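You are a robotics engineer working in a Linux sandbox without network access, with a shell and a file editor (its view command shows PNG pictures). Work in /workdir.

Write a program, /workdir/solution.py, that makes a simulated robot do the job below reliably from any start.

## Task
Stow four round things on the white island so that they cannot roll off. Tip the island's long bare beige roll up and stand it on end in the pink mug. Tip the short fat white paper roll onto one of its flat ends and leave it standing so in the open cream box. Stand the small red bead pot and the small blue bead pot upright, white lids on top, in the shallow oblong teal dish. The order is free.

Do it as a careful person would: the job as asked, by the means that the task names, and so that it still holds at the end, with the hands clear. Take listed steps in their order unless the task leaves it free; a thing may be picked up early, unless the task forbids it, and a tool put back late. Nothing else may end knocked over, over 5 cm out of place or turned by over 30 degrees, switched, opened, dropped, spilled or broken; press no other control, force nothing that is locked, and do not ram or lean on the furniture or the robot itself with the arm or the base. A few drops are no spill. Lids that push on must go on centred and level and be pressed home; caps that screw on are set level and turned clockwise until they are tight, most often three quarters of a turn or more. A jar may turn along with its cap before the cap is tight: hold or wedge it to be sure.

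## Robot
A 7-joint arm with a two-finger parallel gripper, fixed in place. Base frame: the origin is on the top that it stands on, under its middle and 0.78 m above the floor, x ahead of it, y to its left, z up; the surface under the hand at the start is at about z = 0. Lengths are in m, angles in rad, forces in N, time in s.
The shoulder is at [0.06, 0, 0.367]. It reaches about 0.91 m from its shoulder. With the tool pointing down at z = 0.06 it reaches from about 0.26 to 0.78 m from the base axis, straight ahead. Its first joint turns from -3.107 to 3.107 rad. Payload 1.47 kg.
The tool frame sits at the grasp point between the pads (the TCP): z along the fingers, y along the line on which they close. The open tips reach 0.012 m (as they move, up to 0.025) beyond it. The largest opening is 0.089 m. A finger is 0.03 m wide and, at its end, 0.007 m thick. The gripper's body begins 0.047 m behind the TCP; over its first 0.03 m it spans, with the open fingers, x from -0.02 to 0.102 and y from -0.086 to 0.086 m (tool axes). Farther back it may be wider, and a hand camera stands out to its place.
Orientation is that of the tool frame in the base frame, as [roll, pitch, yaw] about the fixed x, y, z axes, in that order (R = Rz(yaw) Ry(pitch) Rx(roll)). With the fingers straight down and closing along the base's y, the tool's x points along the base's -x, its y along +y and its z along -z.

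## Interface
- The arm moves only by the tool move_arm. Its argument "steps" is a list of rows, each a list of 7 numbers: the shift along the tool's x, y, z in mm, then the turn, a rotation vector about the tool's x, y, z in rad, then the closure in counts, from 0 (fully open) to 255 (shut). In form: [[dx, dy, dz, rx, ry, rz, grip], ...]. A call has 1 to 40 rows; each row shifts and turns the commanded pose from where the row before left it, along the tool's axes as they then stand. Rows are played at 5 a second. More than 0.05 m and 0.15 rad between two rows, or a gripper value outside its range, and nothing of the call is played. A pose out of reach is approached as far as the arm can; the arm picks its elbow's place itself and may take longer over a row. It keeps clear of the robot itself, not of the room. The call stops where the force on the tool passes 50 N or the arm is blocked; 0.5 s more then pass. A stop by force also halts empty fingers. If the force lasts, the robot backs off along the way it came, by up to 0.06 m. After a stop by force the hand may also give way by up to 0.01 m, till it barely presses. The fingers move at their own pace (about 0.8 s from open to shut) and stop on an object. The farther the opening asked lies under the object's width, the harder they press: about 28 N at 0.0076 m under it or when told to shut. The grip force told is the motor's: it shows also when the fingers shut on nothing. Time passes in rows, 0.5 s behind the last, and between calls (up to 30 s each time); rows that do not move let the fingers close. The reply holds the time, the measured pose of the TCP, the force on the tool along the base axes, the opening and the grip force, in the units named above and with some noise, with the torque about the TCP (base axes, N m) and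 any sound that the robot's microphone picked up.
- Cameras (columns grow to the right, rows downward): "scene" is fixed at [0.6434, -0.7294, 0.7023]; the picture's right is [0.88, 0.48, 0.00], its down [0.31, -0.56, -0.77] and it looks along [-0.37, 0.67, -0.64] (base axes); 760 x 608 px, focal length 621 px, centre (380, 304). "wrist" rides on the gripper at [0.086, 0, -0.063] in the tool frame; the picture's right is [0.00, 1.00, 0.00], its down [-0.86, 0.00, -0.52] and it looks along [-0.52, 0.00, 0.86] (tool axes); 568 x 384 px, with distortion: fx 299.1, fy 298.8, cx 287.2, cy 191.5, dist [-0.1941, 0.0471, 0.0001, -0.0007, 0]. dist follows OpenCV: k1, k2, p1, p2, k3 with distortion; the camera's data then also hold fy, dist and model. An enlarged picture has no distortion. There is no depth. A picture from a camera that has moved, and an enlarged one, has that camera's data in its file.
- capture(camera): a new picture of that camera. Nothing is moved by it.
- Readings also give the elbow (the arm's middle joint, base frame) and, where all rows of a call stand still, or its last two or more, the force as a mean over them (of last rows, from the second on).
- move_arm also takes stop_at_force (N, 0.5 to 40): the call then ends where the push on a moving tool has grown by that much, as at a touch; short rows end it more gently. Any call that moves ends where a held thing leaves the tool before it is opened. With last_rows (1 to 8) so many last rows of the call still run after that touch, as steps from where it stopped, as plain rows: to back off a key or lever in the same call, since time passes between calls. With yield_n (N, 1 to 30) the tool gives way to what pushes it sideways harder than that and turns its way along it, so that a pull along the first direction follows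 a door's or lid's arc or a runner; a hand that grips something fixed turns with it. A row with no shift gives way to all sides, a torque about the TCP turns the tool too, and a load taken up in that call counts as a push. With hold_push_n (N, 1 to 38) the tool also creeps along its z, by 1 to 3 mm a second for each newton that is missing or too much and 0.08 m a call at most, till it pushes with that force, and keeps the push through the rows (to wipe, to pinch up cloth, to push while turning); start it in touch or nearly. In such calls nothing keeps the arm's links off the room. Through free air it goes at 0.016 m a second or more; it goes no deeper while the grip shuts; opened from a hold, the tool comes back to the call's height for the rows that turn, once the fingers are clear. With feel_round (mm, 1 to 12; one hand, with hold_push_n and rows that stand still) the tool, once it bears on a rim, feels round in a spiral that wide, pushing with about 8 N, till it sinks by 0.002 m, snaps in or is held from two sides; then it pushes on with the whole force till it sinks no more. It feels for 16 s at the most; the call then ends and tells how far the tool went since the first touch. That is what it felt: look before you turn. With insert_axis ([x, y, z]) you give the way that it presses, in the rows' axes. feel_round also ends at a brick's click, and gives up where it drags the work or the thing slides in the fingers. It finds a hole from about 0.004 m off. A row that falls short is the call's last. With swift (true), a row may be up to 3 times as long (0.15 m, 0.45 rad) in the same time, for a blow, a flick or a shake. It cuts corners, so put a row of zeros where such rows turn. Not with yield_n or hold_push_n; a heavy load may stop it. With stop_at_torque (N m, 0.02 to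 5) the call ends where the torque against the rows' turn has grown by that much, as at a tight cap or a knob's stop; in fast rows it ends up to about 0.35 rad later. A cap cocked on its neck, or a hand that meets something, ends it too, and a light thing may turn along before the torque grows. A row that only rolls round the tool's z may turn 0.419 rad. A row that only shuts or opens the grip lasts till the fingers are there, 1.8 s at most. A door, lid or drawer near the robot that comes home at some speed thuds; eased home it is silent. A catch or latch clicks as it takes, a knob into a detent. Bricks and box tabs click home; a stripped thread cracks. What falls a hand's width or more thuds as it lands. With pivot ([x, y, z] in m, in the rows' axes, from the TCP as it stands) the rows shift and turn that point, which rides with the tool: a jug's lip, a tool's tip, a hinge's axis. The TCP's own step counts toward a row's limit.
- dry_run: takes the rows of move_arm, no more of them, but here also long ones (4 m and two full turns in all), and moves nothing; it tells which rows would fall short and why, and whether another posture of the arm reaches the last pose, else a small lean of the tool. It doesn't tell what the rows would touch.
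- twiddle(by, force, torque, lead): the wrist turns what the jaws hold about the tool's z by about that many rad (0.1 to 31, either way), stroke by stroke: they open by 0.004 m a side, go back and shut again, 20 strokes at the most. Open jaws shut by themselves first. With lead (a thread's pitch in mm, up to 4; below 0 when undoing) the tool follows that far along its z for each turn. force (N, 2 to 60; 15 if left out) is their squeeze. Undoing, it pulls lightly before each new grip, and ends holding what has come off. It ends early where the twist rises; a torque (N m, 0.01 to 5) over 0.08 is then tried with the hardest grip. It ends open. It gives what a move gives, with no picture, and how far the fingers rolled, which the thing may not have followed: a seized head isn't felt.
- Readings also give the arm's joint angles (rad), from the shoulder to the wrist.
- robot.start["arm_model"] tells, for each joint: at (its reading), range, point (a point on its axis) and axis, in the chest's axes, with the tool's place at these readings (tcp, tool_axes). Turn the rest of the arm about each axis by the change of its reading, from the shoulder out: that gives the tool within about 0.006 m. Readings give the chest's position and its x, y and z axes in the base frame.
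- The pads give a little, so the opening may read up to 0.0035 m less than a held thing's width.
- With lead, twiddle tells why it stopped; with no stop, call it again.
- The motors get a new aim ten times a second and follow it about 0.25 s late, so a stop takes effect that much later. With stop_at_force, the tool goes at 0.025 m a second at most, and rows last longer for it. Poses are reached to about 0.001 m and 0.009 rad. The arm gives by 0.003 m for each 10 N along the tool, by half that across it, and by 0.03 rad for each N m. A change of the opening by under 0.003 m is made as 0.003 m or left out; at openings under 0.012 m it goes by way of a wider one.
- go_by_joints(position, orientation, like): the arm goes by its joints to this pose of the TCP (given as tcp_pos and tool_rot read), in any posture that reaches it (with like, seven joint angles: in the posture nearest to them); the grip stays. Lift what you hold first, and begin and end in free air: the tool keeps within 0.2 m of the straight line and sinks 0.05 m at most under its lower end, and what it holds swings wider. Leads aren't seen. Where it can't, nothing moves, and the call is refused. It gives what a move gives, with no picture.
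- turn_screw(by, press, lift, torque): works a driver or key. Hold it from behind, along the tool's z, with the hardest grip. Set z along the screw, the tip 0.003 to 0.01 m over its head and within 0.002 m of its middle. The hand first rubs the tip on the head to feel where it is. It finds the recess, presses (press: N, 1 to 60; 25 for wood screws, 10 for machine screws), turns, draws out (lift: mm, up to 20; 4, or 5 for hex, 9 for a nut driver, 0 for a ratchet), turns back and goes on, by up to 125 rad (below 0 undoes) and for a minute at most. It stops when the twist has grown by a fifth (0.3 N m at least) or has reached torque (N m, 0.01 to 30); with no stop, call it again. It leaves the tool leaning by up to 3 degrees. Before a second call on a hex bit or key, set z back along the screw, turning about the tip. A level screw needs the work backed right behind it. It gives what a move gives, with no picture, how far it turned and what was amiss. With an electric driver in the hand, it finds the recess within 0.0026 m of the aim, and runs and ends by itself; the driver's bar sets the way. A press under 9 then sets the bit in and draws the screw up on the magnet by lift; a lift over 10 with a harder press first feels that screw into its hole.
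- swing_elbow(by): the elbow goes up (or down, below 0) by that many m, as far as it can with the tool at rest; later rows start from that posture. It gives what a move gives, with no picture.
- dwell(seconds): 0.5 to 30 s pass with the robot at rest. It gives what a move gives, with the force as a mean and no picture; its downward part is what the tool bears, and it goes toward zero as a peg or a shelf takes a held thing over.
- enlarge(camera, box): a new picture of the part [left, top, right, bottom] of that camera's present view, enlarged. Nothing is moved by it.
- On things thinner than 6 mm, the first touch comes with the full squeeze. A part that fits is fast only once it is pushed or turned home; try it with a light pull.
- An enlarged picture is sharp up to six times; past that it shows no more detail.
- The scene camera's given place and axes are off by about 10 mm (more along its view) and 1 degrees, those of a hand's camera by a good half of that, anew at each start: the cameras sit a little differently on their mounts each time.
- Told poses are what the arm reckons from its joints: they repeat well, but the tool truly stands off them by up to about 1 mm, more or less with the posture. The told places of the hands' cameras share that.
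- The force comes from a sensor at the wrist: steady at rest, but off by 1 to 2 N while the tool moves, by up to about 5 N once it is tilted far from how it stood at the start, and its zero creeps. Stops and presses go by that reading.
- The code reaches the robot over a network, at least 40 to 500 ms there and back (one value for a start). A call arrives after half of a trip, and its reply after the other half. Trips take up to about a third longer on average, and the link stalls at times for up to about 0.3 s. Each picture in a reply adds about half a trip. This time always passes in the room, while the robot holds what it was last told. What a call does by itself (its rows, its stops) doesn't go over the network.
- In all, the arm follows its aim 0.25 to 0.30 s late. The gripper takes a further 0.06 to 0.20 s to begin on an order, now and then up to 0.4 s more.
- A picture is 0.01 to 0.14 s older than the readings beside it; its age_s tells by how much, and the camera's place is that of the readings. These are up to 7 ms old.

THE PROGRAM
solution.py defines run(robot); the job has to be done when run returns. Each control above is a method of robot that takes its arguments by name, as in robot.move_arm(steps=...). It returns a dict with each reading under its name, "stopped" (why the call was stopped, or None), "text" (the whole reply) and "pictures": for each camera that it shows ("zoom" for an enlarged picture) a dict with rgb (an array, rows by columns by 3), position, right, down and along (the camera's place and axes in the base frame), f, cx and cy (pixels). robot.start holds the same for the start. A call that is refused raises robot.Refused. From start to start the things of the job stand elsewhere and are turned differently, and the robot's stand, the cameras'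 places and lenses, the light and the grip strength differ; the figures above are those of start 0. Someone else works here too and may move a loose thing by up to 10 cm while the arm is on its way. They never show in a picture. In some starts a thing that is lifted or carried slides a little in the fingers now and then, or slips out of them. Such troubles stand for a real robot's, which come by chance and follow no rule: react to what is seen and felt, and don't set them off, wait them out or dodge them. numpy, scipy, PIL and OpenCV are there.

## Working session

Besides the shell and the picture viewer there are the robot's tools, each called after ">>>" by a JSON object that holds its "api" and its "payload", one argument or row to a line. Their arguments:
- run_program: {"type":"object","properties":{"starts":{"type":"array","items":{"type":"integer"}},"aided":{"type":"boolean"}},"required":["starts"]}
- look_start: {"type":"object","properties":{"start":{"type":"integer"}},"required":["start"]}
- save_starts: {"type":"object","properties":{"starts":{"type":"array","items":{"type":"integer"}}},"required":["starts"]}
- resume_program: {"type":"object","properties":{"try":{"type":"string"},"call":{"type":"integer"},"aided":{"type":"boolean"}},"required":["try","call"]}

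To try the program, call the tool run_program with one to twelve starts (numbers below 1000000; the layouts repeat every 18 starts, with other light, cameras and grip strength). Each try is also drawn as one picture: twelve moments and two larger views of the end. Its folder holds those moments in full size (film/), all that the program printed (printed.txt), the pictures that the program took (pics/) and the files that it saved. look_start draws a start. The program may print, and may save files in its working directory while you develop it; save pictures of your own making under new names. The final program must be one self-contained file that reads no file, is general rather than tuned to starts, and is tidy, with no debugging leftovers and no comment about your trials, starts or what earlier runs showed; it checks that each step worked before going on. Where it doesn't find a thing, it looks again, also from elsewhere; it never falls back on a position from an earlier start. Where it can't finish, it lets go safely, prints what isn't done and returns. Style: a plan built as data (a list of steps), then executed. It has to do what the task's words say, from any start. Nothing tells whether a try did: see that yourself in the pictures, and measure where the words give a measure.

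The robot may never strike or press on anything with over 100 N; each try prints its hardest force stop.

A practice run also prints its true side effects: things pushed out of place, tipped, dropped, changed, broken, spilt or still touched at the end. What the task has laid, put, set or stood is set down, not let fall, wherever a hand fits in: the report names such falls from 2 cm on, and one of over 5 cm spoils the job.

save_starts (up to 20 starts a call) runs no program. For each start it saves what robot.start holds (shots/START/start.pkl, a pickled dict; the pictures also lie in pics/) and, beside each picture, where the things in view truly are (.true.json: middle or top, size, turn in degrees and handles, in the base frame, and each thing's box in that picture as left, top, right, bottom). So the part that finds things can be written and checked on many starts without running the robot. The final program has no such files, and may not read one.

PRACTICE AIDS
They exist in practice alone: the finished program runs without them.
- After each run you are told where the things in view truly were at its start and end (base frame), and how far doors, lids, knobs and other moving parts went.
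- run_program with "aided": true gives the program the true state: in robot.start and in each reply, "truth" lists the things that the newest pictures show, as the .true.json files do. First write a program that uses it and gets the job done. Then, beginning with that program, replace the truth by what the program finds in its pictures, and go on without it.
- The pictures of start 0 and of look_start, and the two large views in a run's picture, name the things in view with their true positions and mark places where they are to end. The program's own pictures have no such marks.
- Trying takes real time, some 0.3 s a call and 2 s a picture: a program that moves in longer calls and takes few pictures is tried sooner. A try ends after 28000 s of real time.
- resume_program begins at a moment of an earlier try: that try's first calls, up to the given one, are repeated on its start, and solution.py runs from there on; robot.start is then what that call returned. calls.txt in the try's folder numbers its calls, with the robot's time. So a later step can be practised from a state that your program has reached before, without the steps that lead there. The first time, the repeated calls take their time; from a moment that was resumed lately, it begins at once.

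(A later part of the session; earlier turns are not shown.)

```bash
cd /workdir && cat src/p2_arm.py
```

```text
# ---------------------------------------------------------------------------------------------- the robot's body

OPEN_GAP = 0.0888
PAD_HALF_WIDTH, PAD_LENGTH = 0.015, 0.039

# Capsules round the links: link, two end points and a radius. A link's axes are its own joint's axis, the
# next joint's axis and their cross product; its origin is the next joint's point.
LINK_CAPSULES = [
    (0, (-0.22, 0, 0), (0, 0, 0), 0.052),
    (0, (0, 0, 0), (0, 0.06, 0), 0.055),
    (1, (0.075, -0.293, 0), (0.075, -0.21, 0), 0.055),
    (1, (0.075, -0.21, 0), (0, -0.16, 0), 0.052),
    (1, (0, -0.16, 0), (0, -0.08, 0), 0.050),
    (2, (-0.08, 0, 0.052), (0, 0.02, 0), 0.055),
    (2, (0, 0.02, 0), (0, -0.065, 0), 0.052),
    (3, (-0.07, -0.343, 0.078), (-0.07, -0.25, 0), 0.048),
    (3, (-0.07, -0.25, 0), (0, -0.245, 0), 0.048),
    (4, (-0.245, 0, 0), (-0.145, 0, 0), 0.046),
    (4, (-0.145, 0, 0), (-0.07, -0.048, 0), 0.038),
    (4, (-0.07, -0.048, 0), (0, -0.045, 0), 0.038),
    (4, (0, -0.045, 0), (0, 0.03, 0), 0.044),
    (5, (0.015, -0.097, 0.076), (0, -0.1, 0), 0.046),
    (5, (0.01, -0.075, 0.06), (0, -0.05, 0.02), 0.035),
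    (5, (0, -0.1, 0), (0, -0.02, 0), 0.042),
]

# The robot's stand: plate, foot and pole, each with the place of its middle.
STAND = [
    (Prism(0.142, 0.172, 0.002, 0.066, 0.102), (0, 0.04, 0)),
    (cylinder(0.125, 0, 0.07), (0, 0, 0)),
    (cylinder(0.047, 0.1, 0.125), (-0.1, 0.17, 0)),
    (cylinder(0.030, 0.1, 2.0), (-0.1, 0.17, 0)),
]


def balls_at(radius, xs, ys, zs):
    x, y, z = grid_of(xs, ys, zs)
    return np.column_stack([x, y, z, np.full(len(x), radius)])


def balls_along(radius, a, b, spacing):
    count = int(np.ceil(norm(np.subtract(a, b)) / spacing)) + 1
    return np.column_stack([np.linspace(a, b, count), np.full(count, radius)])


# Balls (x, y, z, radius) that fill the gripper's body, the block on its back and the camera on its stalk.
PALM = np.vstack([
    balls_at(0.012, [-0.009, 0.019], np.linspace(-0.04, 0.04, 5), [-0.058]),
    balls_at(0.029, [0.004], [-0.025, 0, 0.025], [-0.08]),
    balls_at(0.036, [0.002], [-0.018, 0.018], [-0.11]),
    balls_at(0.041, [0], [-0.012, 0.012], [-0.14, -0.165]),
    balls_at(0.014, [-0.045], [-0.007, 0.007], [-0.09, -0.11]),
    balls_at(0.021, [0.0925], [0], [-0.082]),
    balls_along(0.008, (0.07, 0, -0.097), (0.045, 0, -0.114), 0.016),
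])


def tip_reach(gap):
    """How far the finger tips stand beyond the TCP at this opening."""
    return np.sqrt(0.055 ** 2 - (gap / 2 - 0.009) ** 2) - 0.0301


def finger_balls(gap):
    inner, tip = gap / 2, tip_reach(gap)
    pivot = np.array([0, inner + 0.0115, tip - 0.045])
    knuckle = np.array([0, np.interp(gap, [0, 0.042, OPEN_GAP], [0.047, 0.065, 0.080]),
                        np.interp(gap, [0, 0.042, OPEN_GAP], [-0.044, -0.049, -0.068])])
    one = np.vstack([
        balls_at(0.0035, [-0.0125, 0, 0.0125], [inner + 0.0035], tip - np.linspace(0.003, 0.0355, 4)),
        balls_at(0.005, [-0.004, 0.004], [inner + 0.009], tip - np.array([0.013, 0.024, 0.035])),
        balls_at(0.008, [-0.007, 0.007], [pivot[1]], [pivot[2]]),
        np.column_stack([np.linspace(pivot, knuckle, 4)[1:], np.full(3, 0.008)]),
        balls_at(0.009, [0], [(knuckle[1] + 0.045) / 2], [(knuckle[2] - 0.085) / 2]),
    ])
    return np.vstack([one, one * [1, -1, 1, 1]])


def hand_balls(gap):
    return np.vstack([finger_balls(gap), PALM])


def thing_balls(kind):
    """Balls that fill a round thing, in its own axes."""
    radius, half = kind.body.corner, kind.body.high
    around = np.linspace(0, 2 * np.pi, 12, endpoint=False)
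    ring = (radius - 0.004) * np.column_stack([np.cos(around), np.sin(around)])
    rims = [np.column_stack([ring, np.full((12, 2), [end * (half - 0.004), 0.004])]) for end in (-1, 1)]
    return np.vstack([balls_along(radius, (0, 0, radius - half), (0, 0, half - radius), 0.016)] + rims)


def moved_balls(pose, balls):
    centres = carried(pose, balls[:, :3])
    return np.concatenate([centres, np.broadcast_to(balls[:, 3:], centres.shape[:-1] + (1,))], axis=-1)


class Arm:
    """The arm's kinematics. Neighbouring joint axes are square to each other, so each joint's angle is the
    angle between the axis before it and the axis after it."""

    def __init__(self, start):
        model, chest = start["arm_model"], np.array(start["chest axes"])
        points = np.vstack([model["point"], model["tcp"]]) @ chest + start["chest position"]
        axes = unit(np.vstack([EAST, np.vstack([model["axis"], model["tool_axes"][0]]) @ chest]))
        self.low, self.high = np.array(model["range"]).T
        self.zero = np.array(model["at"]) - angle_about(axes[1:-1], axes[:-2], axes[2:])
        self.shoulder = points[0]
        frames = np.stack([axes[1:-1], axes[2:], np.cross(axes[1:-1], axes[2:])], axis=1)
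        self.offsets = np.einsum("kij,kj->ki", frames, np.diff(points, axis=0))
        upper = self.offsets[1, 1] + self.offsets[2, 0] - 1j * self.offsets[2, 2]
        fore = self.offsets[3, 1] + self.offsets[4, 0] + 1j * self.offsets[3, 2]
        self.lengths, self.slants = np.abs([upper, fore]), np.angle([upper, fore])
        self.stretched = self.zero[3] + self.slants[0] - self.slants[1]
        chains = [(link, balls_along(r, a, b, r)) for link, a, b, r in LINK_CAPSULES]
        self.balls = np.vstack([balls for _, balls in chains])
        self.link = np.concatenate([np.full(len(balls), link) for link, balls in chains])

    def frames(self, q):
        """The origins (.., 7, 3) and axes (.., 7, 3, 3) of the links."""
        q = np.asarray(q, float)
        before, own = (np.broadcast_to(v, q.shape[:-1] + (3,)) for v in (EAST, UP))
        point, origins, frames = self.shoulder, [], []
        for k in range(7):
            before, own = own, turned(before, own, q[..., k] - self.zero[k])
            frames.append(np.stack([before, own, np.cross(before, own)], axis=-2))
            point = point + self.offsets[k] @ frames[-1]
            origins.append(point)
        return np.stack(origins, axis=-2), np.stack(frames, axis=-3)

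    def body(self, q):
        """The tool's pose and the balls round the links."""
        origins, frames = self.frames(q)
        centres = origins[..., self.link, :] + np.einsum("bi,...bij->...bj", self.balls[:, :3],
                                                         frames[..., self.link, :, :])
        radii = np.broadcast_to(self.balls[:, 3:], centres.shape[:-1] + (1,))
        tool = pose_of(origins[..., 6, :], frames[..., 6, 1, :], frames[..., 6, 0, :])
        return tool, np.concatenate([centres, radii], axis=-1)

    def leeway(self, q):
        """How far a posture is from the joints' ends and from the stretched elbow."""
        return np.minimum(np.minimum(q - self.low, self.high - q).min(axis=-1), q[..., 3] - self.stretched - 0.1)

    def may_reach(self, poses):
        way = poses[..., :3, 3] - self.shoulder
        along = dot(way, poses[..., :3, 2])
        across = np.sqrt(np.maximum(dot(way, way) - along ** 2, 0))
        wrist = np.hypot(along - self.offsets[5, 1] - self.offsets[6, 0], across - abs(self.offsets[5, 2]))
        return wrist < self.lengths.sum() - 0.004

    def postures(self, poses, now):
        """Postures (n, m, 7) that reach each of n poses, with how awkward each is (inf where there is none)."""
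        tool_x, a6, tcp = (poses[:, None, :3, k] for k in (0, 2, 3))
        a5 = turned(tool_x, a6, np.tile(np.linspace(-np.pi, np.pi, 60, endpoint=False), 2))
        side = np.repeat([1, -1], 60)
        wrist = tcp - (self.offsets[5, 1] + self.offsets[6, 0]) * a6 - self.offsets[5, 2] * np.cross(a5, a6)
        span, line = norm(wrist - self.shoulder), unit(wrist - self.shoulder)
        upper, fore = self.lengths
        with np.errstate(invalid="ignore", divide="ignore"):
            rise = np.arccos((span ** 2 + upper ** 2 - fore ** 2) / (2 * span * upper)) + self.slants[0]
            fall = np.arccos((span ** 2 + fore ** 2 - upper ** 2) / (2 * span * fore)) - self.slants[1]
            square = a5 - dot(a5, line)[..., None] * line
            swivel = side * np.arccos(-dot(a5, line) / (np.tan(fall) * norm(square)))
        a3 = np.cross(line, turned(unit(square), line, swivel))
        a2, a4 = turned(line, a3, -rise), turned(line, a3, fall)
        a1 = unit(np.cross(UP, a2))
        families = []
        for a1 in (a1, -a1):
            axes = np.stack(np.broadcast_arrays(EAST, UP, a1, a2, a3, a4, a5, a6, tool_x), axis=-2)
            families.append(wrapped(self.zero + angle_about(axes[..., 1:-1, :], axes[..., :-2, :], axes[..., 2:, :])))
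        q = np.concatenate(families, axis=1)
        leeway = self.leeway(q)
        sag = np.tile(np.maximum(0.7 + dot(turned(line, a3, np.pi / 2), UP), 0), 2)
        awkward = (1.5 * sag + 0.12 * norm(q - now) + 2 * np.maximum(0.4 - leeway, 0)
                   + 0.5 * np.maximum(np.abs(q[..., 2]) - 1.4, 0) + 0.3 * np.maximum(np.abs(q[..., 4]) - 1.8, 0))
        return q, np.where(leeway > 0.1, awkward, np.inf)

    def follow(self, q, start, end):
        """The postures (n, steps, 7) that the arm takes on straight ways from postures q at poses start to
        poses end, and whether it gets there with leeway."""
        count = max(2, int(np.ceil(norm(end[..., :3, 3] - start[..., :3, 3]).max() / 0.015)))
        track, good = [q], np.ones(len(q), bool)
        for part in np.linspace(0, 1, count + 1)[1:]:
            aim = shifted(end, (1 - part) * (start[..., :3, 3] - end[..., :3, 3]))
            for _ in range(3):
                origins, frames = self.frames(q)
                tool = pose_of(origins[:, 6], frames[:, 6, 1], frames[:, 6, 0])
                error = np.hstack([aim[..., :3, 3] - origins[:, 6], turn_between(tool, aim)])
                points = np.concatenate([np.broadcast_to(self.shoulder, (len(q), 1, 3)), origins[:, :6]], axis=1)
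                rates = np.concatenate([np.cross(frames[:, :, 0], origins[:, 6:] - points), frames[:, :, 0]], axis=2)
                gram = np.swapaxes(rates, 1, 2) @ rates + 1e-5 * np.eye(6)
                q = q + np.clip((rates @ np.linalg.solve(gram, error[..., None]))[..., 0], -0.3, 0.3)
            good &= (norm(error) < 0.002) & (self.leeway(q) > 0.07) & (np.abs(q - track[-1]).max(axis=1) < 0.3)
            track.append(q)
        return np.stack(track, axis=1), good

    def own_room(self, links, hand):
        """How far the arm's outer parts (balls of the links and of the hand) keep from its inner ones."""
        def apart(a, b):
            squares = (dot(a[..., :3], a[..., :3])[..., None] + dot(b[..., :3], b[..., :3])[..., None, :]
                       - 2 * a[..., :3] @ np.swapaxes(b[..., :3], -1, -2))
            return (np.sqrt(np.maximum(squares, 0)) - a[..., 3, None] - b[..., None, :, 3]).min(axis=(-1, -2))

        inner = links[..., self.link <= 1, :]
        at_wrist = (self.link >= 4) & (self.balls[:, 0] > -0.1)
        wrist, forearm = links[..., at_wrist, :], links[..., (self.link >= 2) & ~at_wrist, :]
        return np.minimum.reduce([apart(wrist, inner), apart(hand, inner), apart(hand, forearm) + 0.015])


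# ---------------------------------------------------------------------------------------------- free space

CELL = 0.01
MAP_LOW, MAP_SHAPE = np.array([-0.7, -1.1, 0.0]), (195, 220, 46)
UNSEEN_NEAR, UNSEEN_FAR = 0.26, 0.45


class Space:
    """What the robot must keep clear of: the island's top, its own stand, the known things and the clutter."""

    def __init__(self, arm):
        self.arm = arm
        self.things, self.held = {}, None
        self.set_clutter(np.full(MAP_SHAPE[:2], UNSEEN_NEAR))

    def set_clutter(self, heights):
        self.heights = heights
        filled = (np.arange(MAP_SHAPE[2]) * CELL <= heights[..., None]) & (heights[..., None] > 0)
        self.clutter = CELL * (ndimage.distance_transform_edt(~filled) - ndimage.distance_transform_edt(filled) - 0.5)

    def holding(self, name):
        other = copy(self)
        other.held = name
        return other

    def clutter_distance(self, points):
        cells = (points - MAP_LOW) / CELL
        above = np.maximum(points[..., 2] - (MAP_SHAPE[2] - 1) * CELL, 0)
        return ndimage.map_coordinates(self.clutter, np.moveaxis(cells, -1, 0), order=1, mode="nearest") + above

    def room(self, balls, ignore=(), top=True, stand=True):
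        """For each ball, how far it keeps from everything."""
        centres = balls[..., :3]
        d = self.clutter_distance(centres)
        if top:
            d = np.minimum(d, centres[..., 2])
        if stand:
            near = np.hypot(centres[..., 0], centres[..., 1] - 0.04) < 0.38
            d[near] = np.minimum.reduce([d[near]] + [p.distance(centres[near] - at) for p, at in STAND])
        for name, pose in self.things.items():
            if name not in ignore and name != self.held:
                near = norm(centres - pose[:3, 3]) < KINDS[name].reach + 0.13
                d[near] = np.minimum(d[near], KINDS[name].distance((centres[near] - pose[:3, 3]) @ pose[:3, :3]))
        return d - balls[..., 3]

    def arm_room(self, q, hand):
        """How far the links keep from everything, and the robot from itself; also the hand's balls at q."""
        tool, links = self.arm.body(q)
        hand = moved_balls(tool, hand)
        outer = self.room(links[..., self.arm.link >= 1, :]).min(axis=-1)
        return np.minimum(outer, self.arm.own_room(links, hand)), hand

    def route(self, start, goal, hand, rng):
        """Postures between which the arm can go straight in its joints from start to goal, or None."""
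        def rooms(corners, count):
            part = np.linspace(0, 1, count, endpoint=False)[:, None]
            q = corners[:, :-1, None] + part * np.diff(corners, axis=1)[:, :, None]
            q = np.concatenate([q.reshape(len(corners), -1, 7), corners[:, -1:]], axis=1)
            links, balls = self.arm_room(q, hand)
            strides = norm(np.diff(balls[..., :3], axis=1)).max(axis=-1)
            return np.minimum(links, self.room(balls).min(axis=-1)), strides

        def lack(corners, count, wanted):
            room, strides = rooms(corners, count)
            gone = np.concatenate([np.zeros((len(corners), 1)), np.cumsum(strides, axis=1)], axis=1)
            needed = np.minimum(wanted, np.minimum(room[:, :1] + 0.1 * gone, room[:, -1:] + 0.1 * (gone[:, -1:] - gone)))
            return np.maximum(needed - room - 0.002, 0), gone[:, -1]

        best = np.linspace(start, goal, 4)
        if not lack(best[None], 20, 0.035)[0].any():
            return best[[0, -1]]
        spread = 0.3 + 0.15 * np.abs(goal - start)
        for attempt in range(16):
            corners = np.repeat(best[None], 60, axis=0)
            jitter = rng.normal(size=(59, 2, 7)) + rng.normal(size=(59, 1, 7))
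            corners[1:, 1:3] += jitter * spread * rng.uniform(0.05, 1, (59, 1, 1)) ** 2
            corners[:, 1:3] = np.clip(corners[:, 1:3], self.arm.low + 0.15, self.arm.high - 0.15)
            corners[:, 1:3, 3] = np.maximum(corners[:, 1:3, 3], self.arm.stretched + 0.2)
            short, length = lack(corners, 9, 0.045)
            cost = length + 0.1 * norm(np.diff(corners, axis=1)).sum(axis=1) + 40 * short.max(axis=1) + 3 * short.sum(axis=1)
            best = corners[np.argmin(cost)]
            if attempt >= 2 and not lack(best[None], 30, 0.03 if attempt < 8 else 0.018)[0].any():
                return best
        return None


# ---------------------------------------------------------------------------------------------- moving

class Driver:
    """Sends moves to the robot and keeps its latest readings."""

    def __init__(self, robot, space):
        self.robot, self.space, self.arm = robot, space, space.arm
        self.reading = robot.start
        self.closure = 0
        self.rng = np.random.default_rng(0)

    @property
    def pose(self):
        x, _, z = Rotation.from_euler("xyz", self.reading["tool_rot"]).as_matrix().T
        return pose_of(self.reading["tcp_pos"], x, z)

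    @property
    def joints(self):
        return np.array(self.reading["joint angles"])

    @property
    def gap(self):
        return self.reading["finger_gap"]

    def grip(self, gap):
        self.closure = int(np.clip(round(255 * (1 - gap / 0.0905)) - 2, 0, 255)) if gap > 0 else 255
        self.reading = self.robot.move_arm(steps=[[0, 0, 0, 0, 0, 0, self.closure]])

    def slide(self, goal, stride=0.02, **options):
        """Goes straight to a pose. Tells why the move was stopped, if it was."""
        start = self.pose
        way = start[:3, :3].T @ (goal[:3, 3] - start[:3, 3])
        turn = start[:3, :3].T @ turn_between(start, goal)
        count = int(np.clip(np.ceil(max(norm(way) / stride, norm(turn) / 0.08)), 1, 40))
        shifts = Rotation.from_rotvec(-np.arange(count)[:, None] * turn / count).apply(way * 1000 / count)
        steps = [[*shift.tolist(), *(turn / count).tolist(), self.closure] for shift in shifts]
        self.reading = self.robot.move_arm(steps=steps, **options)
        return self.reading["stopped"]

    def hop(self, goal, longest):
        """Goes by the joints towards a posture, no farther than keeps the tool near a straight line.
        Tells whether that was all the way, and whether the arm took the posture asked for."""
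        start = self.joints
        for part in (1, 0.75, 0.5, 0.35, 0.25, 0.15, 0.1):
            track = np.linspace(start, start + part * (goal - start), 9)
            tools = self.arm.body(track)[0]
            places = tools[:, :3, 3]
            bow = norm(places - np.linspace(places[0], places[-1], 9)).max()
            sink = places[[0, -1], 2].min() - places[:, 2].min()
            if np.abs(track[-1] - start).max() < longest and bow < 0.06 and sink < 0.02:
                break
        orientation = Rotation.from_matrix(tools[-1, :3, :3]).as_euler("xyz")
        self.reading = self.robot.go_by_joints(position=places[-1].tolist(), orientation=orientation.tolist(),
                                               like=track[-1].tolist())
        if self.reading["stopped"]:
            raise Trouble(self.reading["stopped"])
        return part == 1, np.abs(self.joints - track[-1]).max() < 0.2

    def travel(self, goal, hand, corners=None):
        """Goes to a posture along a clear route, for a hand (and load) that fills the given balls."""
        for longest in (1.5, 0.7, 0.4):
            corners = self.space.route(self.joints, goal, hand, self.rng) if corners is None else corners
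            if corners is None:
                raise Trouble("there is no clear way")
            ahead, on_route, corners = list(corners[1:]), True, None
            while ahead and on_route:
                try:
                    arrived, on_route = self.hop(ahead[0], longest)
                except self.robot.Refused:
                    break
                if arrived and on_route:
                    ahead.pop(0)
            if not ahead:
                return
        raise Trouble("the arm does not take the planned way")
```

```bash
cd /workdir && cat src/p3_vision.py
```

```text
# ---------------------------------------------------------------------------------------------- pictures

# Hue and its leeway in degrees, and the least and the most saturation, once the picture is white-balanced.
COLOURS = {
    "teal": (179, 8, 0.22, 0.75),
    "pink": (-14, 7, 0.17, 0.43),
    "beige": (44, 13, 0.09, 0.27),
    "red": (-2, 8, 0.33, 0.90),
    "blue": (-143, 10, 0.28, 0.75),
    "white": (0, 999, -1, 0.07),
    "grey": (0, 999, -1, 0.20),
}


def blurred(image, sigma):
    return cv2.GaussianBlur(image, (0, 0), sigma) if sigma > 0.3 else image


def ramp(value, middle, width):
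    return np.clip(0.5 + (value - middle) / width, 0, 1)


def white_balanced(rgb):
    pixels = rgb[::3, ::3].reshape(-1, 3).astype(np.float32)
    pixels = pixels[(pixels.max(axis=1) < 250) & (pixels.min(axis=1) > 60)]
    tints, cast = np.log(pixels / pixels.mean(axis=1, keepdims=True)), np.zeros(3)
    for leeway in (0.18, 0.08, 0.04, 0.03):
        alike = tints[np.abs(tints - cast).max(axis=1) < leeway]
        cast = np.median(alike, axis=0) if len(alike) > 100 else cast
    return (rgb / np.exp(cast)).astype(np.float32)


def edge_field(image, floor):
    """Each pixel's edge as a vector at twice the angle of its normal, of length 1 on a clear edge's ridge."""
    smooth = blurred(image, 1.0)
    dx, dy = (cv2.Sobel(smooth, cv2.CV_32F, *way, scale=1 / 8) for way in ((1, 0), (0, 1)))
    xx, yy, xy = dot(dx, dx), dot(dy, dy), dot(dx, dy)
    slope = np.sqrt(xx + yy) + 1e-3
    noise = np.percentile(slope[::3, ::3][smooth[::3, ::3].max(axis=-1) < 245], 25)
    shading = cv2.morphologyEx(blurred(slope, 0.8), cv2.MORPH_OPEN, np.ones((7, 7), np.uint8))
    ridge = np.maximum(slope - shading, 0) ** 2
    clear = ridge / (cv2.dilate(ridge, np.ones((3, 3), np.uint8)) + 4 * noise ** 2 + floor)
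    return np.dstack([xx - yy, 2 * xy]) * (clear / slope ** 2)[..., None]


@cache
def skin_balls(shape, spacing):
    """Balls that cover a shape's surface."""
    body = getattr(shape, "body", shape)
    wide = max(body.half_x, body.half_y) + (0.04 if getattr(shape, "handle", None) else 0) + spacing
    across = np.arange(-wide, wide, spacing)
    points = np.column_stack(grid_of(across, across, np.arange(body.low, min(body.high, 0.9) + spacing, spacing)))
    points = points[np.abs(shape.distance(points) + 0.25 * spacing) < 0.55 * spacing]
    return np.column_stack([points, np.full(len(points), 0.75 * spacing)])


class Picture:
    """One picture with its camera, and with the balls that fill the robot as it stood at the time."""

    def __init__(self, camera, data, robot_balls, corrections):
        self.camera, self.robot_balls, self.corrections = camera, robot_balls, corrections
        self.told = pose_of(data["position"], data["right"], data["along"])
        self.focal = np.array([data["f"], data.get("fy", data["f"])], np.float32)
        self.centre = np.array([data["cx"], data["cy"]], np.float32)
        self.lens = np.array(data.get("dist", np.zeros(5)), np.float32)
        self.rgb = white_balanced(data["rgb"])
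        self.size = self.rgb.shape[:2]
        self.colour = cache(self.colour)

    @property
    def pose(self):
        return self.told @ self.corrections[self.camera]

    def pixels(self, local):
        """Where points given in the camera's axes show: columns and rows."""
        depth = np.maximum(local[..., 2], 1e-3)
        x, y = local[..., 0] / depth, local[..., 1] / depth
        r2 = np.minimum(x * x + y * y, 2.4)
        scale = 1 + r2 * (self.lens[0] + r2 * (self.lens[1] + r2 * self.lens[4]))
        return x * scale * self.focal[0] + self.centre[0], y * scale * self.focal[1] + self.centre[1]

    def project(self, points):
        local = (points - self.pose[:3, 3]) @ self.pose[:3, :3]
        return *self.pixels(local), local[..., 2]

    def shows(self, points):
        """Which points lie in the picture, and not behind the robot."""
        u, v, depth = self.project(points)
        return (self.read(self.robot_depths, u, v) > depth) & (depth > 0.03)

    def ground_points(self):
        """Where each pixel's ray meets the level of the island's top."""
        v, u = np.indices(self.size, np.float32)
        camera = np.array([[self.focal[0], 0, self.centre[0]], [0, self.focal[1], self.centre[1]], [0, 0, 1]])
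        rays = cv2.undistortPoints(np.dstack([u, v]).reshape(-1, 1, 2), camera, self.lens).reshape(*self.size, 2)
        rays = rays @ self.pose[:3, :2].T + self.pose[:3, 2]
        return self.pose[:3, 3] + rays * self.pose[2, 3] / np.maximum(-rays[..., 2:], 0.01)

    def bare_top(self):
        """Which pixels look like the island's bare top: grey, light and smooth."""
        value = blurred(self.rgb.mean(axis=-1), 0.8)
        grain = np.abs(value - cv2.medianBlur(np.clip(value, 0, 255).astype(np.uint8), 11))
        return (self.chroma[1] < 0.075) & (value > 0.35 * np.percentile(value, 80)) & (grain < 0.07 * value + 3)

    def read(self, image, u, v):
        """An image's values at these pixels; zero outside it."""
        flat = np.zeros((2, u.size // 256 + 1, 256), np.float32)
        flat.reshape(2, -1)[:, :u.size] = u.ravel(), v.ravel()
        values = cv2.remap(image, *flat, cv2.INTER_LINEAR).reshape((-1,) + image.shape[2:])
        return values[:u.size].reshape(u.shape + image.shape[2:])

    def depths(self, balls):
        """A depth image of some balls."""
        u, v, depth = self.project(balls[:, :3])
        radius = balls[:, 3] * self.focal[0] / np.maximum(depth, 0.02)
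        shows = (depth > 0.03) & (np.abs(u - self.centre[0]) < 500 + radius) & (np.abs(v - self.centre[1]) < 400 + radius)
        drawn = np.full(self.size, 9, np.float32)
        order = np.flatnonzero(shows)[np.argsort(-depth[shows])]
        for (x, y, r), z in zip(np.rint([u, v, radius]).astype(int).T[order].tolist(), depth[order].tolist()):
            cv2.circle(drawn, (x, y), r, z, -1)
        return drawn

    @cached_property
    def robot_depths(self):
        stand = [skin_balls(prism, 0.016) + [*at, 0] for prism, at in STAND]
        return self.depths(np.vstack([self.robot_balls + [0, 0, 0, 0.005]] + stand))

    def colour(self, name):
        """How well each pixel fits a colour, from 0 to 1."""
        if name == "dark":
            value = blurred(self.rgb.mean(axis=-1), 0.6)
            return ramp(1 - value / (cv2.morphologyEx(value, cv2.MORPH_CLOSE, np.ones((15, 15), np.uint8)) + 1), 0.16, 0.2)
        hue, leeway, least, most = COLOURS[name]
        angle, saturation = self.chroma
        return (ramp(leeway - np.abs((angle - hue + 180) % 360 - 180), 0, leeway)
                * ramp(saturation, least, 0.5 * abs(least)) * ramp(most - saturation, 0, 0.06))

    @property
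    def tints(self):
        red, green, blue = cv2.split(self.rgb)
        return np.dstack([red - (green + blue) / 2, 0.866 * (green - blue)])

    @cached_property
    def chroma(self):
        a, b = cv2.split(blurred(self.tints, 0.8))
        return np.degrees(np.arctan2(b, a)), np.hypot(a, b) / (blurred(self.rgb, 0.8).max(axis=-1) + 10)

    @cached_property
    def edges(self):
        return edge_field(self.rgb, 0.5)

    @cached_property
    def coloured_edges(self):
        return 0.4 * self.edges + 0.6 * edge_field(self.tints, 2.0)


# ---------------------------------------------------------------------------------------------- matching shapes

class Sight:
    """One picture made ready for matching one kind of thing, with the balls of what may hide that thing."""

    def __init__(self, picture, kind, others):
        self.picture, self.kind = picture, kind
        self.depths = np.minimum(picture.depths(others), picture.robot_depths)
        self.sharp = {name: picture.colour(name) for name in kind.colours}
        self.sharp["edges"] = picture.edges if "white" in kind.colours else picture.coloured_edges
        odd = np.maximum(self.sharp[kind.parts[0].side], 0.5 * (1 - picture.colour("grey")))
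        self.sharp["surroundings"] = np.where(self.depths < 9, 0.9, 1 - odd).astype(np.float32)
        self.maps = {}

    def blurred_maps(self, sigma):
        sigma = round(1.5 ** round(np.log(max(sigma, 0.7)) / np.log(1.5)), 2)
        if sigma not in self.maps:
            maps = {name: blurred(image, sigma) for name, image in self.sharp.items()}
            maps["edges"] *= np.hypot(1, 0.9 * sigma)
            if "dark" in maps:
                maps["dark"] = blurred(cv2.dilate(self.sharp["dark"], np.ones((2 * int(sigma) + 1,) * 2, np.uint8)), sigma / 2)
            self.maps[sigma] = maps
        return self.maps[sigma]

    def match(self, poses, blur, count):
        """For each pose, the sums of weights and of weighted matches (n, 2, 4) over what would show of the
        thing's edges, its own colour, its other colours and its surroundings; and the share that would show."""
        picture, own = self.picture, self.kind.parts[0].side
        frames = (np.linalg.inv(picture.pose) @ poses).astype(np.float32)
        eye = -np.einsum("nij,ni->nj", frames[:, :3, :3], frames[:, :3, 3])
        scale = picture.focal[0] / np.maximum(frames[:, 2, 3], 0.05)
        maps = self.blurred_maps(blur * np.median(scale))
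        middle = picture.pixels(frames[:, None, :3, 3])
        sums, whole = np.zeros((len(poses), 2, 4)), np.zeros(len(poses))

        def located(points):
            local = carried(frames, points.astype(np.float32))
            u, v = picture.pixels(local)
            return u, v, (picture.read(self.depths, u, v) > local[..., 2] - 0.004) & (local[..., 2] > 0.03)

        def add(slot, weights, values):
            sums[:, 0, slot] += weights.sum(axis=1)
            sums[:, 1, slot] += dot(weights, values)

        def add_edge(u, v, shows, du, dv, faces, bounds):
            length = np.hypot(du, dv) + 1e-6
            nu, nv = dv / length, -du / length
            field = picture.read(maps["edges"], u, v)
            add(0, length * faces * shows, field[..., 0] * (nu * nu - nv * nv) + field[..., 1] * 2 * nu * nv)
            whole[:] += (length * faces).sum(axis=1)
            out = np.sign(nu * (u - middle[0]) + nv * (v - middle[1])) * (2 + (0.004 + 1.5 * blur) * scale[:, None])
            add(3, length * bounds * shows, picture.read(maps["surroundings"], u + out * nu, v + out * nv))

        def add_face(colour, points, area, normals):
            way = eye[:, None] - points
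            u, v, shows = located(points)
            add(1 if colour == own else 2, shows * np.maximum(dot(unit(way), normals), 0) * area * scale[:, None] ** 2,
                picture.read(maps[colour], u, v))

        for part in self.kind.parts:
            shape = part.shape
            ring, normals = shape.outline(count)
            girth, height = norm(ring - np.roll(ring, 1, axis=0)).sum(), shape.high - shape.low
            facing = dot(eye[:, None, :2] - ring, normals) > 0
            levels = int(np.clip(count * height / girth, 2, count / 2))
            heights = shape.low + (np.arange(levels) + 0.5) * height / levels
            for z, sign, colour in ((shape.low, -1, part.bottom), (shape.high, 1, part.top)):
                if colour:
                    inner = np.vstack([(ring[k::2] - ring.mean(axis=0)) * s for k, s in ((0, 0.4), (1, 0.8))])
                    add_face(colour, np.column_stack([inner + ring.mean(axis=0), np.full(count, z)]),
                             3.5 * shape.half_x * shape.half_y / count, sign * UP)
                if part.edged:
                    u, v, shows = located(np.column_stack([ring, np.full(count, z)]))
                    du, dv = ((np.roll(c, -1, axis=1) - np.roll(c, 1, axis=1)) / 2 for c in (u, v))
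                    open_end = (sign * (eye[:, 2:] - z) > 0) & bool(colour)
                    add_edge(u, v, shows, du, dv, facing | open_end, facing != open_end)
            if part.side:
                k, z = grid_of(np.arange(0, count, 2), heights[levels // 4::max(levels // 2, 1)] if levels < 6 else heights[::2])
                add_face(part.side, np.column_stack([ring[k], z]), girth * height / len(k),
                         np.column_stack([normals[k], 0 * z]))
            if part.edged:
                fine = shape.outline(64)[0]
                way, ahead = fine - eye[:, None, :2], -eye[:, None, :2]
                bearing = np.arctan2(ahead[..., 0] * way[..., 1] - ahead[..., 1] * way[..., 0], dot(ahead, way))
                outside = facing.any(axis=1, keepdims=True)
                for k in (bearing.argmin(axis=1), bearing.argmax(axis=1)):
                    u, v, shows = located(np.dstack(np.broadcast_arrays(fine[k, :1], fine[k, 1:], heights)))
                    add_edge(u, v, shows, np.gradient(u, axis=1), np.gradient(v, axis=1), outside, outside)
        return sums, sums[:, 0, 0] / np.maximum(whole, 1e-6)

    def judge(self, poses, blur=0.0, count=24):
        """For each pose, how well the picture fits it (0 to 1) and how much that counts (0 to 1)."""
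        sums, share = self.match(poses, blur, count)
        weights, matches = sums[:, 0] + 1e-6, sums[:, 1]
        edges = np.clip(matches[:, 0] / weights[:, 0] + 0.03, 0, 1)
        own, other = (matches[:, 1] + 8) / (weights[:, 1] + 12), (matches[:, 2] + 2) / (weights[:, 2] + 2)
        fit = own * (0.4 + 0.6 * other)
        if self.kind.parts[0].side == "white":
            fit *= 1.5 * edges
        else:
            fit *= matches[:, 3] / weights[:, 3] * (0.4 + 0.9 * edges)
        return fit, share ** 2 * np.minimum(weights[:, 0] / 150, 1)


POOR_FIT, FAIR_FIT = 0.1, 0.25


def evidence(sights, poses, blur=0.0, count=24):
    """How much the pictures speak for each pose (above 0) or against it."""
    total = np.zeros(len(poses))
    for sight in sights:
        u, v, depth = sight.picture.project(poses[:, :3, 3])
        near = np.flatnonzero((depth > 0.04) & (np.abs(u - sight.picture.centre[0]) < 0.65 * sight.picture.size[1])
                              & (np.abs(v - sight.picture.centre[1]) < 0.7 * sight.picture.size[0]))
        for some in np.array_split(near, len(near) // 3000 + 1) if len(near) else []:
            fit, weight = sight.judge(poses[some], blur, count)
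            total[some] += weight * (fit - (POOR_FIT if blur else FAIR_FIT))
    return total


def mean_fit(sights, pose):
    """How well the pictures fit a pose, and how many pictures' worth of the thing they would show."""
    fits, weights = np.array([sight.judge(pose[None]) for sight in sights])[..., 0].T
    return fits @ weights / (weights.sum() + 1e-6), weights.sum()


def nudged(pose, twists):
    """A pose, shifted by twists[:, :3] and turned about its own origin by twists[:, 3:]."""
    poses = shifted(pose, twists[:, :3])
    poses[:, :3, :3] = Rotation.from_rotvec(twists[:, 3:]).as_matrix() @ pose[:3, :3]
    return poses


def sliding(kind, by):
    """The twists by which a thing that rests on a level top is uncertain, if its place is so by a length."""
    return np.diag([by, by, 0, 0, 0, by / max(kind.body.half_x, kind.body.high)])[[0, 1, 5]]


def tumbling(kind, by):
    """The same for a thing that may rest any way on anything."""
    return np.diag([by] * 3 + [by / kind.body.high] * 3)


def pivoting(pose, about, axis, angle):
    """The twist that turns a pose by an angle about an axis through a point."""
    return np.concatenate([np.cross(angle * axis, pose[:3, 3] - about), angle * axis])


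def refined(sights, pose, freedom, rounds=7):
    """The pose that fits best within a few times the twists that are the rows of freedom, and its evidence."""
    rng, size = np.random.default_rng(0), norm(freedom[:, :3]).max()
    middle, spread = np.zeros(len(freedom)), np.eye(len(freedom))
    for k in range(rounds):
        tries = rng.multivariate_normal(middle, spread, 16 * len(freedom))
        tries[0] = middle
        blur = 0.6 * size * 0.5 ** k
        scores = evidence(sights, nudged(pose, tries @ freedom), blur) - 0.004 * dot(tries, tries)
        best = tries[np.argsort(-scores)[:len(tries) // 6]]
        middle = np.average(best, axis=0, weights=np.arange(len(best), 0, -1))
        spread = 0.7 * np.cov(best.T) + 0.25 * spread
    poses = nudged(pose, middle[None] @ freedom)
    if sights[0].kind.handle:
        poses = nudged(poses[0], np.outer(np.linspace(0, 2 * np.pi, 60, endpoint=False), [0, 0, 0, *UP]))
    scores = evidence(sights, poses)
    return poses[np.argmax(scores)], scores.max()


def resting_poses(kind, way, step):
    """A thing's poses at the origin of a level top, standing, lying or upside down, step apart at its rim."""
    body = kind.body
    if way == "lying":
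        period, radius = (2 if kind.has_lid else 1) * np.pi, body.high
    else:
        period, radius = (0 if kind.handle else kind.period), body.half_x
    headings = turned(EAST, UP, np.linspace(0, period, int(period * radius / step) + 1, endpoint=False))
    if way == "lying":
        return pose_of(body.corner * UP, UP, headings)
    return pose_of(body.high * UP, headings, UP if way == "standing" else -UP)


def search(sights, places, ways, most=6):
    """The poses, best first and with their evidence, at which a thing may rest near some of these places."""
    kind, found = sights[0].kind, []
    step = kind.search_step
    for way in ways:
        rests = resting_poses(kind, way, step)
        likely = np.zeros(len(places))
        for sight in sights:
            u, v, depth = sight.picture.project(places + rests[0, :3, 3])
            colour = sight.blurred_maps(0.008 * sight.picture.focal[0] / np.median(np.abs(depth)))[kind.parts[0].side]
            likely = np.maximum(likely, sight.picture.read(colour, u, v) * (depth > 0))
        poses = shifted(rests, places[likely > (0.6 if kind.reach > 0.05 and not kind.handle else 0.08), None]).reshape(-1, 4, 4)
        scores = evidence(sights, poses, 0.4 * step, 12)
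        for _ in range(most if len(poses) else 0):
            best = poses[np.argmax(scores)]
            scores[norm(poses[:, :3, 3] - best[:3, 3]) < 0.04] = -np.inf
            found.append(refined(sights, best, sliding(kind, 0.6 * step)))
    return sorted(found, key=lambda item: -item[1])
```

```bash
cd /workdir && cat src/p4_world.py
```

```text
# ---------------------------------------------------------------------------------------------- the model of the island

WORK_RADIUS = 1.05
CAMERA_DOUBT = {"scene": [0.012, 0.012, 0.02, 0.02, 0.02, 0.02], "wrist": [0.006, 0.006, 0.01, 0.012, 0.012, 0.012]}


def places_near(middle, radius, step):
    x, y = grid_of(*[np.arange(-radius, radius, step)] * 2)
    places = np.column_stack([x + middle[0], y + middle[1], 0 * x])
    return places[(np.hypot(x, y) < radius) & (norm(places) < WORK_RADIUS) & (norm(places) > 0.13)]


def disc(radius):
    return cv2.getStructuringElement(cv2.MORPH_ELLIPSE, (2 * radius + 1,) * 2)


def usual_way(name):
    return "lying" if "roll" in name else "standing"


def cells_of(points):
    return np.clip(np.rint((points - MAP_LOW) / CELL).astype(np.int32)[..., :2], 0, np.subtract(MAP_SHAPE[:2], 1))


def outside_of(places):
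    """For each cell of the map, how far it lies outside the area between these places and the robot."""
    area = np.ones(MAP_SHAPE[:2], np.uint8)
    cv2.fillConvexPoly(area, cv2.convexHull(cells_of(np.vstack([places, np.zeros(3)]))[:, ::-1].copy()), 0)
    return CELL * ndimage.distance_transform_edt(area)


def unseen_heights(places):
    """How high things are taken to stand where no picture has shown them: higher away from the work."""
    near = (outside_of(places) < 0.22) | (outside_of(np.zeros((1, 3))) < 0.38)
    return np.where(near, UNSEEN_NEAR, UNSEEN_FAR)


class World:
    """Where the things are, as the pictures show it."""

    def __init__(self, space):
        self.space, self.things = space, space.things
        self.corrections = {camera: np.eye(4) for camera in CAMERA_DOUBT}
        self.bare = np.zeros(MAP_SHAPE[:2], bool)

    def balls(self, but=None):
        skins = [moved_balls(pose, skin_balls(KINDS[name], 0.006)) for name, pose in self.things.items() if name != but]
        return np.vstack([np.zeros((0, 4))] + skins)

    @property
    def places(self):
        return np.array([pose[:3, 3] for pose in self.things.values()]).reshape(-1, 3)

    def sights(self, name, pictures):
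        others = self.balls(but=name)
        return [Sight(picture, KINDS[name], others) for picture in pictures]

    def find(self, name, pictures, ways, middle=(0, 0), radius=WORK_RADIUS, least=0.3):
        """The best pose of a thing in these pictures, or None if they do not speak for it enough."""
        sights, places = self.sights(name, pictures), places_near(middle, radius, KINDS[name].search_step)
        for pose, score in search(sights, places, ways, 6 if radius > 0.2 else 3):
            if score > least and mean_fit(sights, pose)[0] > (0.45 if "white" in KINDS[name].colours else 0.35):
                return pose
        return None

    def contents(self, container):
        return [step["thing"] for step in PLAN if step["into"] == container and self.is_stowed(**step)]

    def is_stowed(self, thing, into):
        """Whether a thing stands on its end on the floor of a container, by where both were last seen."""
        if thing not in self.things or into not in self.things or thing == self.space.held:
            return False
        kind, hollow, pose = KINDS[thing], KINDS[into].hollow, np.linalg.inv(self.things[into]) @ self.things[thing]
        axis = pose[:3, 2] * (1 if kind.has_lid else np.sign(pose[2, 2]))
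        foot = pose[:3, 3] - kind.body.high * axis
        inside = replace(hollow, low=-1).distance(foot) < 0.009 - kind.body.corner
        return bool(inside and abs(foot[2] - hollow.low) < 0.014 and axis[2] > np.cos(0.45 if kind.reach > 0.1 else 0.25))

    def recheck(self, name, pictures, closely=False):
        """Follows a thing that new pictures show elsewhere. Tells whether they show it (True), show that it is
        gone (False) or do not tell (None)."""
        kind, old, sights = KINDS[name], self.things[name], self.sights(name, pictures)
        old_fit, weight = mean_fit(sights, old)
        if weight < 0.25 or (old_fit > 0.55 and not closely):
            return None if weight < 0.25 else True
        pose = refined(sights, old, sliding(kind, 0.005))[0]
        if mean_fit(sights, pose)[0] < 0.55:
            way = "lying" if abs(old[2, 2]) < 0.7 else "standing"
            other = self.find(name, pictures, [way], old[:2, 3], 0.15, evidence(sights, pose[None])[0].clip(0) + 0.12)
            pose = pose if other is None else other
        fit = mean_fit(sights, pose)[0]
        if fit > 0.4 and fit > old_fit + (0.02 if closely else 0.12):
            for thing in self.contents(name):
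                self.things[thing] = shifted(self.things[thing], pose[:3, 3] - old[:3, 3])
            self.things[name] = pose
        return bool(fit > 0.3)

    def calibrate(self, pictures):
        """Corrects the cameras' mounts and the things' places so that all pictures agree."""
        names, sightings = list(self.things), []
        for index, name in enumerate(names):
            kind, pose = KINDS[name], self.things[name]
            for sight in self.sights(name, pictures):
                if sight.picture.camera == "scene" and np.allclose(self.corrections["scene"], np.eye(4)):
                    seen = self.find(name, [sight.picture], [usual_way(name)], pose[:2, 3], 0.15, 0.05)
                else:
                    seen = refined([sight], pose, sliding(kind, 0.008))[0] if sight.judge(pose[None])[1] > 0.2 else None
                if seen is not None:
                    fit, weight = sight.judge(seen[None])
                    if fit > 0.4 and weight > 0.3:
                        sightings.append((index, sight.picture, np.ravel(sight.picture.project(seen[:3, 3])[:2])))
        places = np.array([self.things[name][:3, 3] for name in names])
        doubts = np.array(list(CAMERA_DOUBT.values()))

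        def misses(x):
            for camera, twist in zip(CAMERA_DOUBT, x[:12].reshape(2, 6) * doubts):
                self.corrections[camera] = nudged(np.eye(4), twist[None])[0]
            moved = places + np.pad(0.02 * x[12:].reshape(-1, 2), ((0, 0), (0, 1)))
            off = np.array([picture.project(moved[index])[:2] - seen for index, picture, seen in sightings]).reshape(-1, 2)
            return np.concatenate([(off / (1 + dot(off, off)[:, None] / softness ** 2) ** 0.35).ravel(), 0.5 * x])

        x = np.zeros(12 + 2 * len(names))
        for softness in (30, 6, 1.5):
            x = least_squares(misses, x).x
        misses(x)
        for name, shift in zip(names, 0.02 * x[12:].reshape(-1, 2)):
            pose = shifted(self.things[name], [*shift, 0])
            self.things[name] = refined(self.sights(name, pictures), pose, sliding(KINDS[name], 0.004))[0]

    def free_depths(self, picture):
        """How far each pixel's ray is free: to the bare top, or to a known thing that shows its own colours.
        Also the pixels that show something unknown."""
        depths, fitting = picture.robot_depths, picture.colour("grey") + (picture.rgb.max(axis=-1) < 70)
        for name, pose in self.things.items():
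            own = picture.depths(moved_balls(pose, skin_balls(KINDS[name], 0.006)))
            colours = sum(picture.colour(colour) for colour in KINDS[name].colours)
            depths, fitting = np.minimum(depths, own), np.where(own < depths, colours, fitting)
        bare = picture.bare_top()
        free = np.where(np.where(depths < 9, fitting > 0.3, bare), depths, 0).astype(np.float32)
        return cv2.erode(free, disc(3)), ~bare & (cv2.erode(depths, disc(3)) == 9)

    def map_clutter(self, pictures):
        """Maps how high other things may stand, by carving out all that the pictures show to be free.
        Of what is left, that counts as flat which never hides a bit of the top that shows from elsewhere."""
        cells = np.indices(MAP_SHAPE, np.int16).reshape(3, -1).T
        floor = MAP_LOW + CELL * cells[::MAP_SHAPE[2]]
        bare, sides, unknowns = np.zeros(len(floor), bool), np.zeros((8, len(floor)), bool), []
        for picture in pictures:
            free, unknown = self.free_depths(picture)
            unknowns.append(unknown)
            u, v, depth = picture.project((MAP_LOW + CELL * cells).astype(np.float32))
            cells = cells[(picture.read(free, u, v) < depth + CELL) | (depth < 0.02)]
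            u, v, depth = picture.project(floor)
            bare |= (picture.read(free, u, v) > 8.9) & (depth > 0)
            side = (angle_about(UP, EAST, (picture.pose[:3, 3] - floor) * [1, 1, 0]) * 4 / np.pi + 8).astype(int) % 8
            sides[side, np.arange(len(floor))] |= picture.shows(floor)
        points = MAP_LOW + CELL * cells
        apart = [prism.distance(points - at) for prism, at in STAND + [(replace(STAND[0][0], low=0), STAND[0][1])]]
        apart += [replace(KINDS[name], hollow=None).distance((points - pose[:3, 3]) @ pose[:3, :3])
                  for name, pose in self.things.items()]
        cells = cells[np.min(apart, axis=0) > 1.2 * CELL]
        witnesses = np.zeros(len(cells))
        for picture, unknown in zip(pictures, unknowns):
            ground = (picture.ground_points() - MAP_LOW) / CELL
            hides = unknown & (picture.read(np.float32(bare.reshape(MAP_SHAPE[:2])), ground[..., 1], ground[..., 0]) > 0.9)
            u, v, depth = picture.project(MAP_LOW + CELL * cells)
            witnesses += (picture.read(cv2.dilate(np.float32(hides), disc(1)), u, v) > 0.5) & (depth > 0)
        volume = np.zeros(MAP_SHAPE, np.int8)
        volume[tuple(cells.T)] = 1 + witnesses
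        levels = CELL * (np.arange(MAP_SHAPE[2]) + 0.5)
        grounded = (levels * np.logical_and.accumulate(volume > 0, axis=2)).max(axis=2)
        held_up = levels <= ndimage.maximum_filter(grounded, 7)[..., None]
        jutting = (volume > 3) & (levels < 0.15)
        jutting &= ndimage.binary_propagation(grounded > 0.05, np.ones((3, 3)), jutting.any(axis=2) | (grounded > 0))[..., None]
        sure = ((volume > 2) & held_up) | jutting
        proven, hull = (levels * sure).max(axis=2), (levels * (sure | ((volume > 0) & held_up))).max(axis=2)
        hull[tuple(cells_of(self.balls()[:, :3]).T)] = 0
        unseen = np.where(sides.sum(axis=0).reshape(MAP_SHAPE[:2]) >= 3, 0, unseen_heights(self.places))
        self.bare = bare.reshape(MAP_SHAPE[:2])
        self.space.set_clutter(np.minimum(hull, np.maximum(ndimage.maximum_filter(proven + 0.02 * (proven > 0), 7), unseen)))
```

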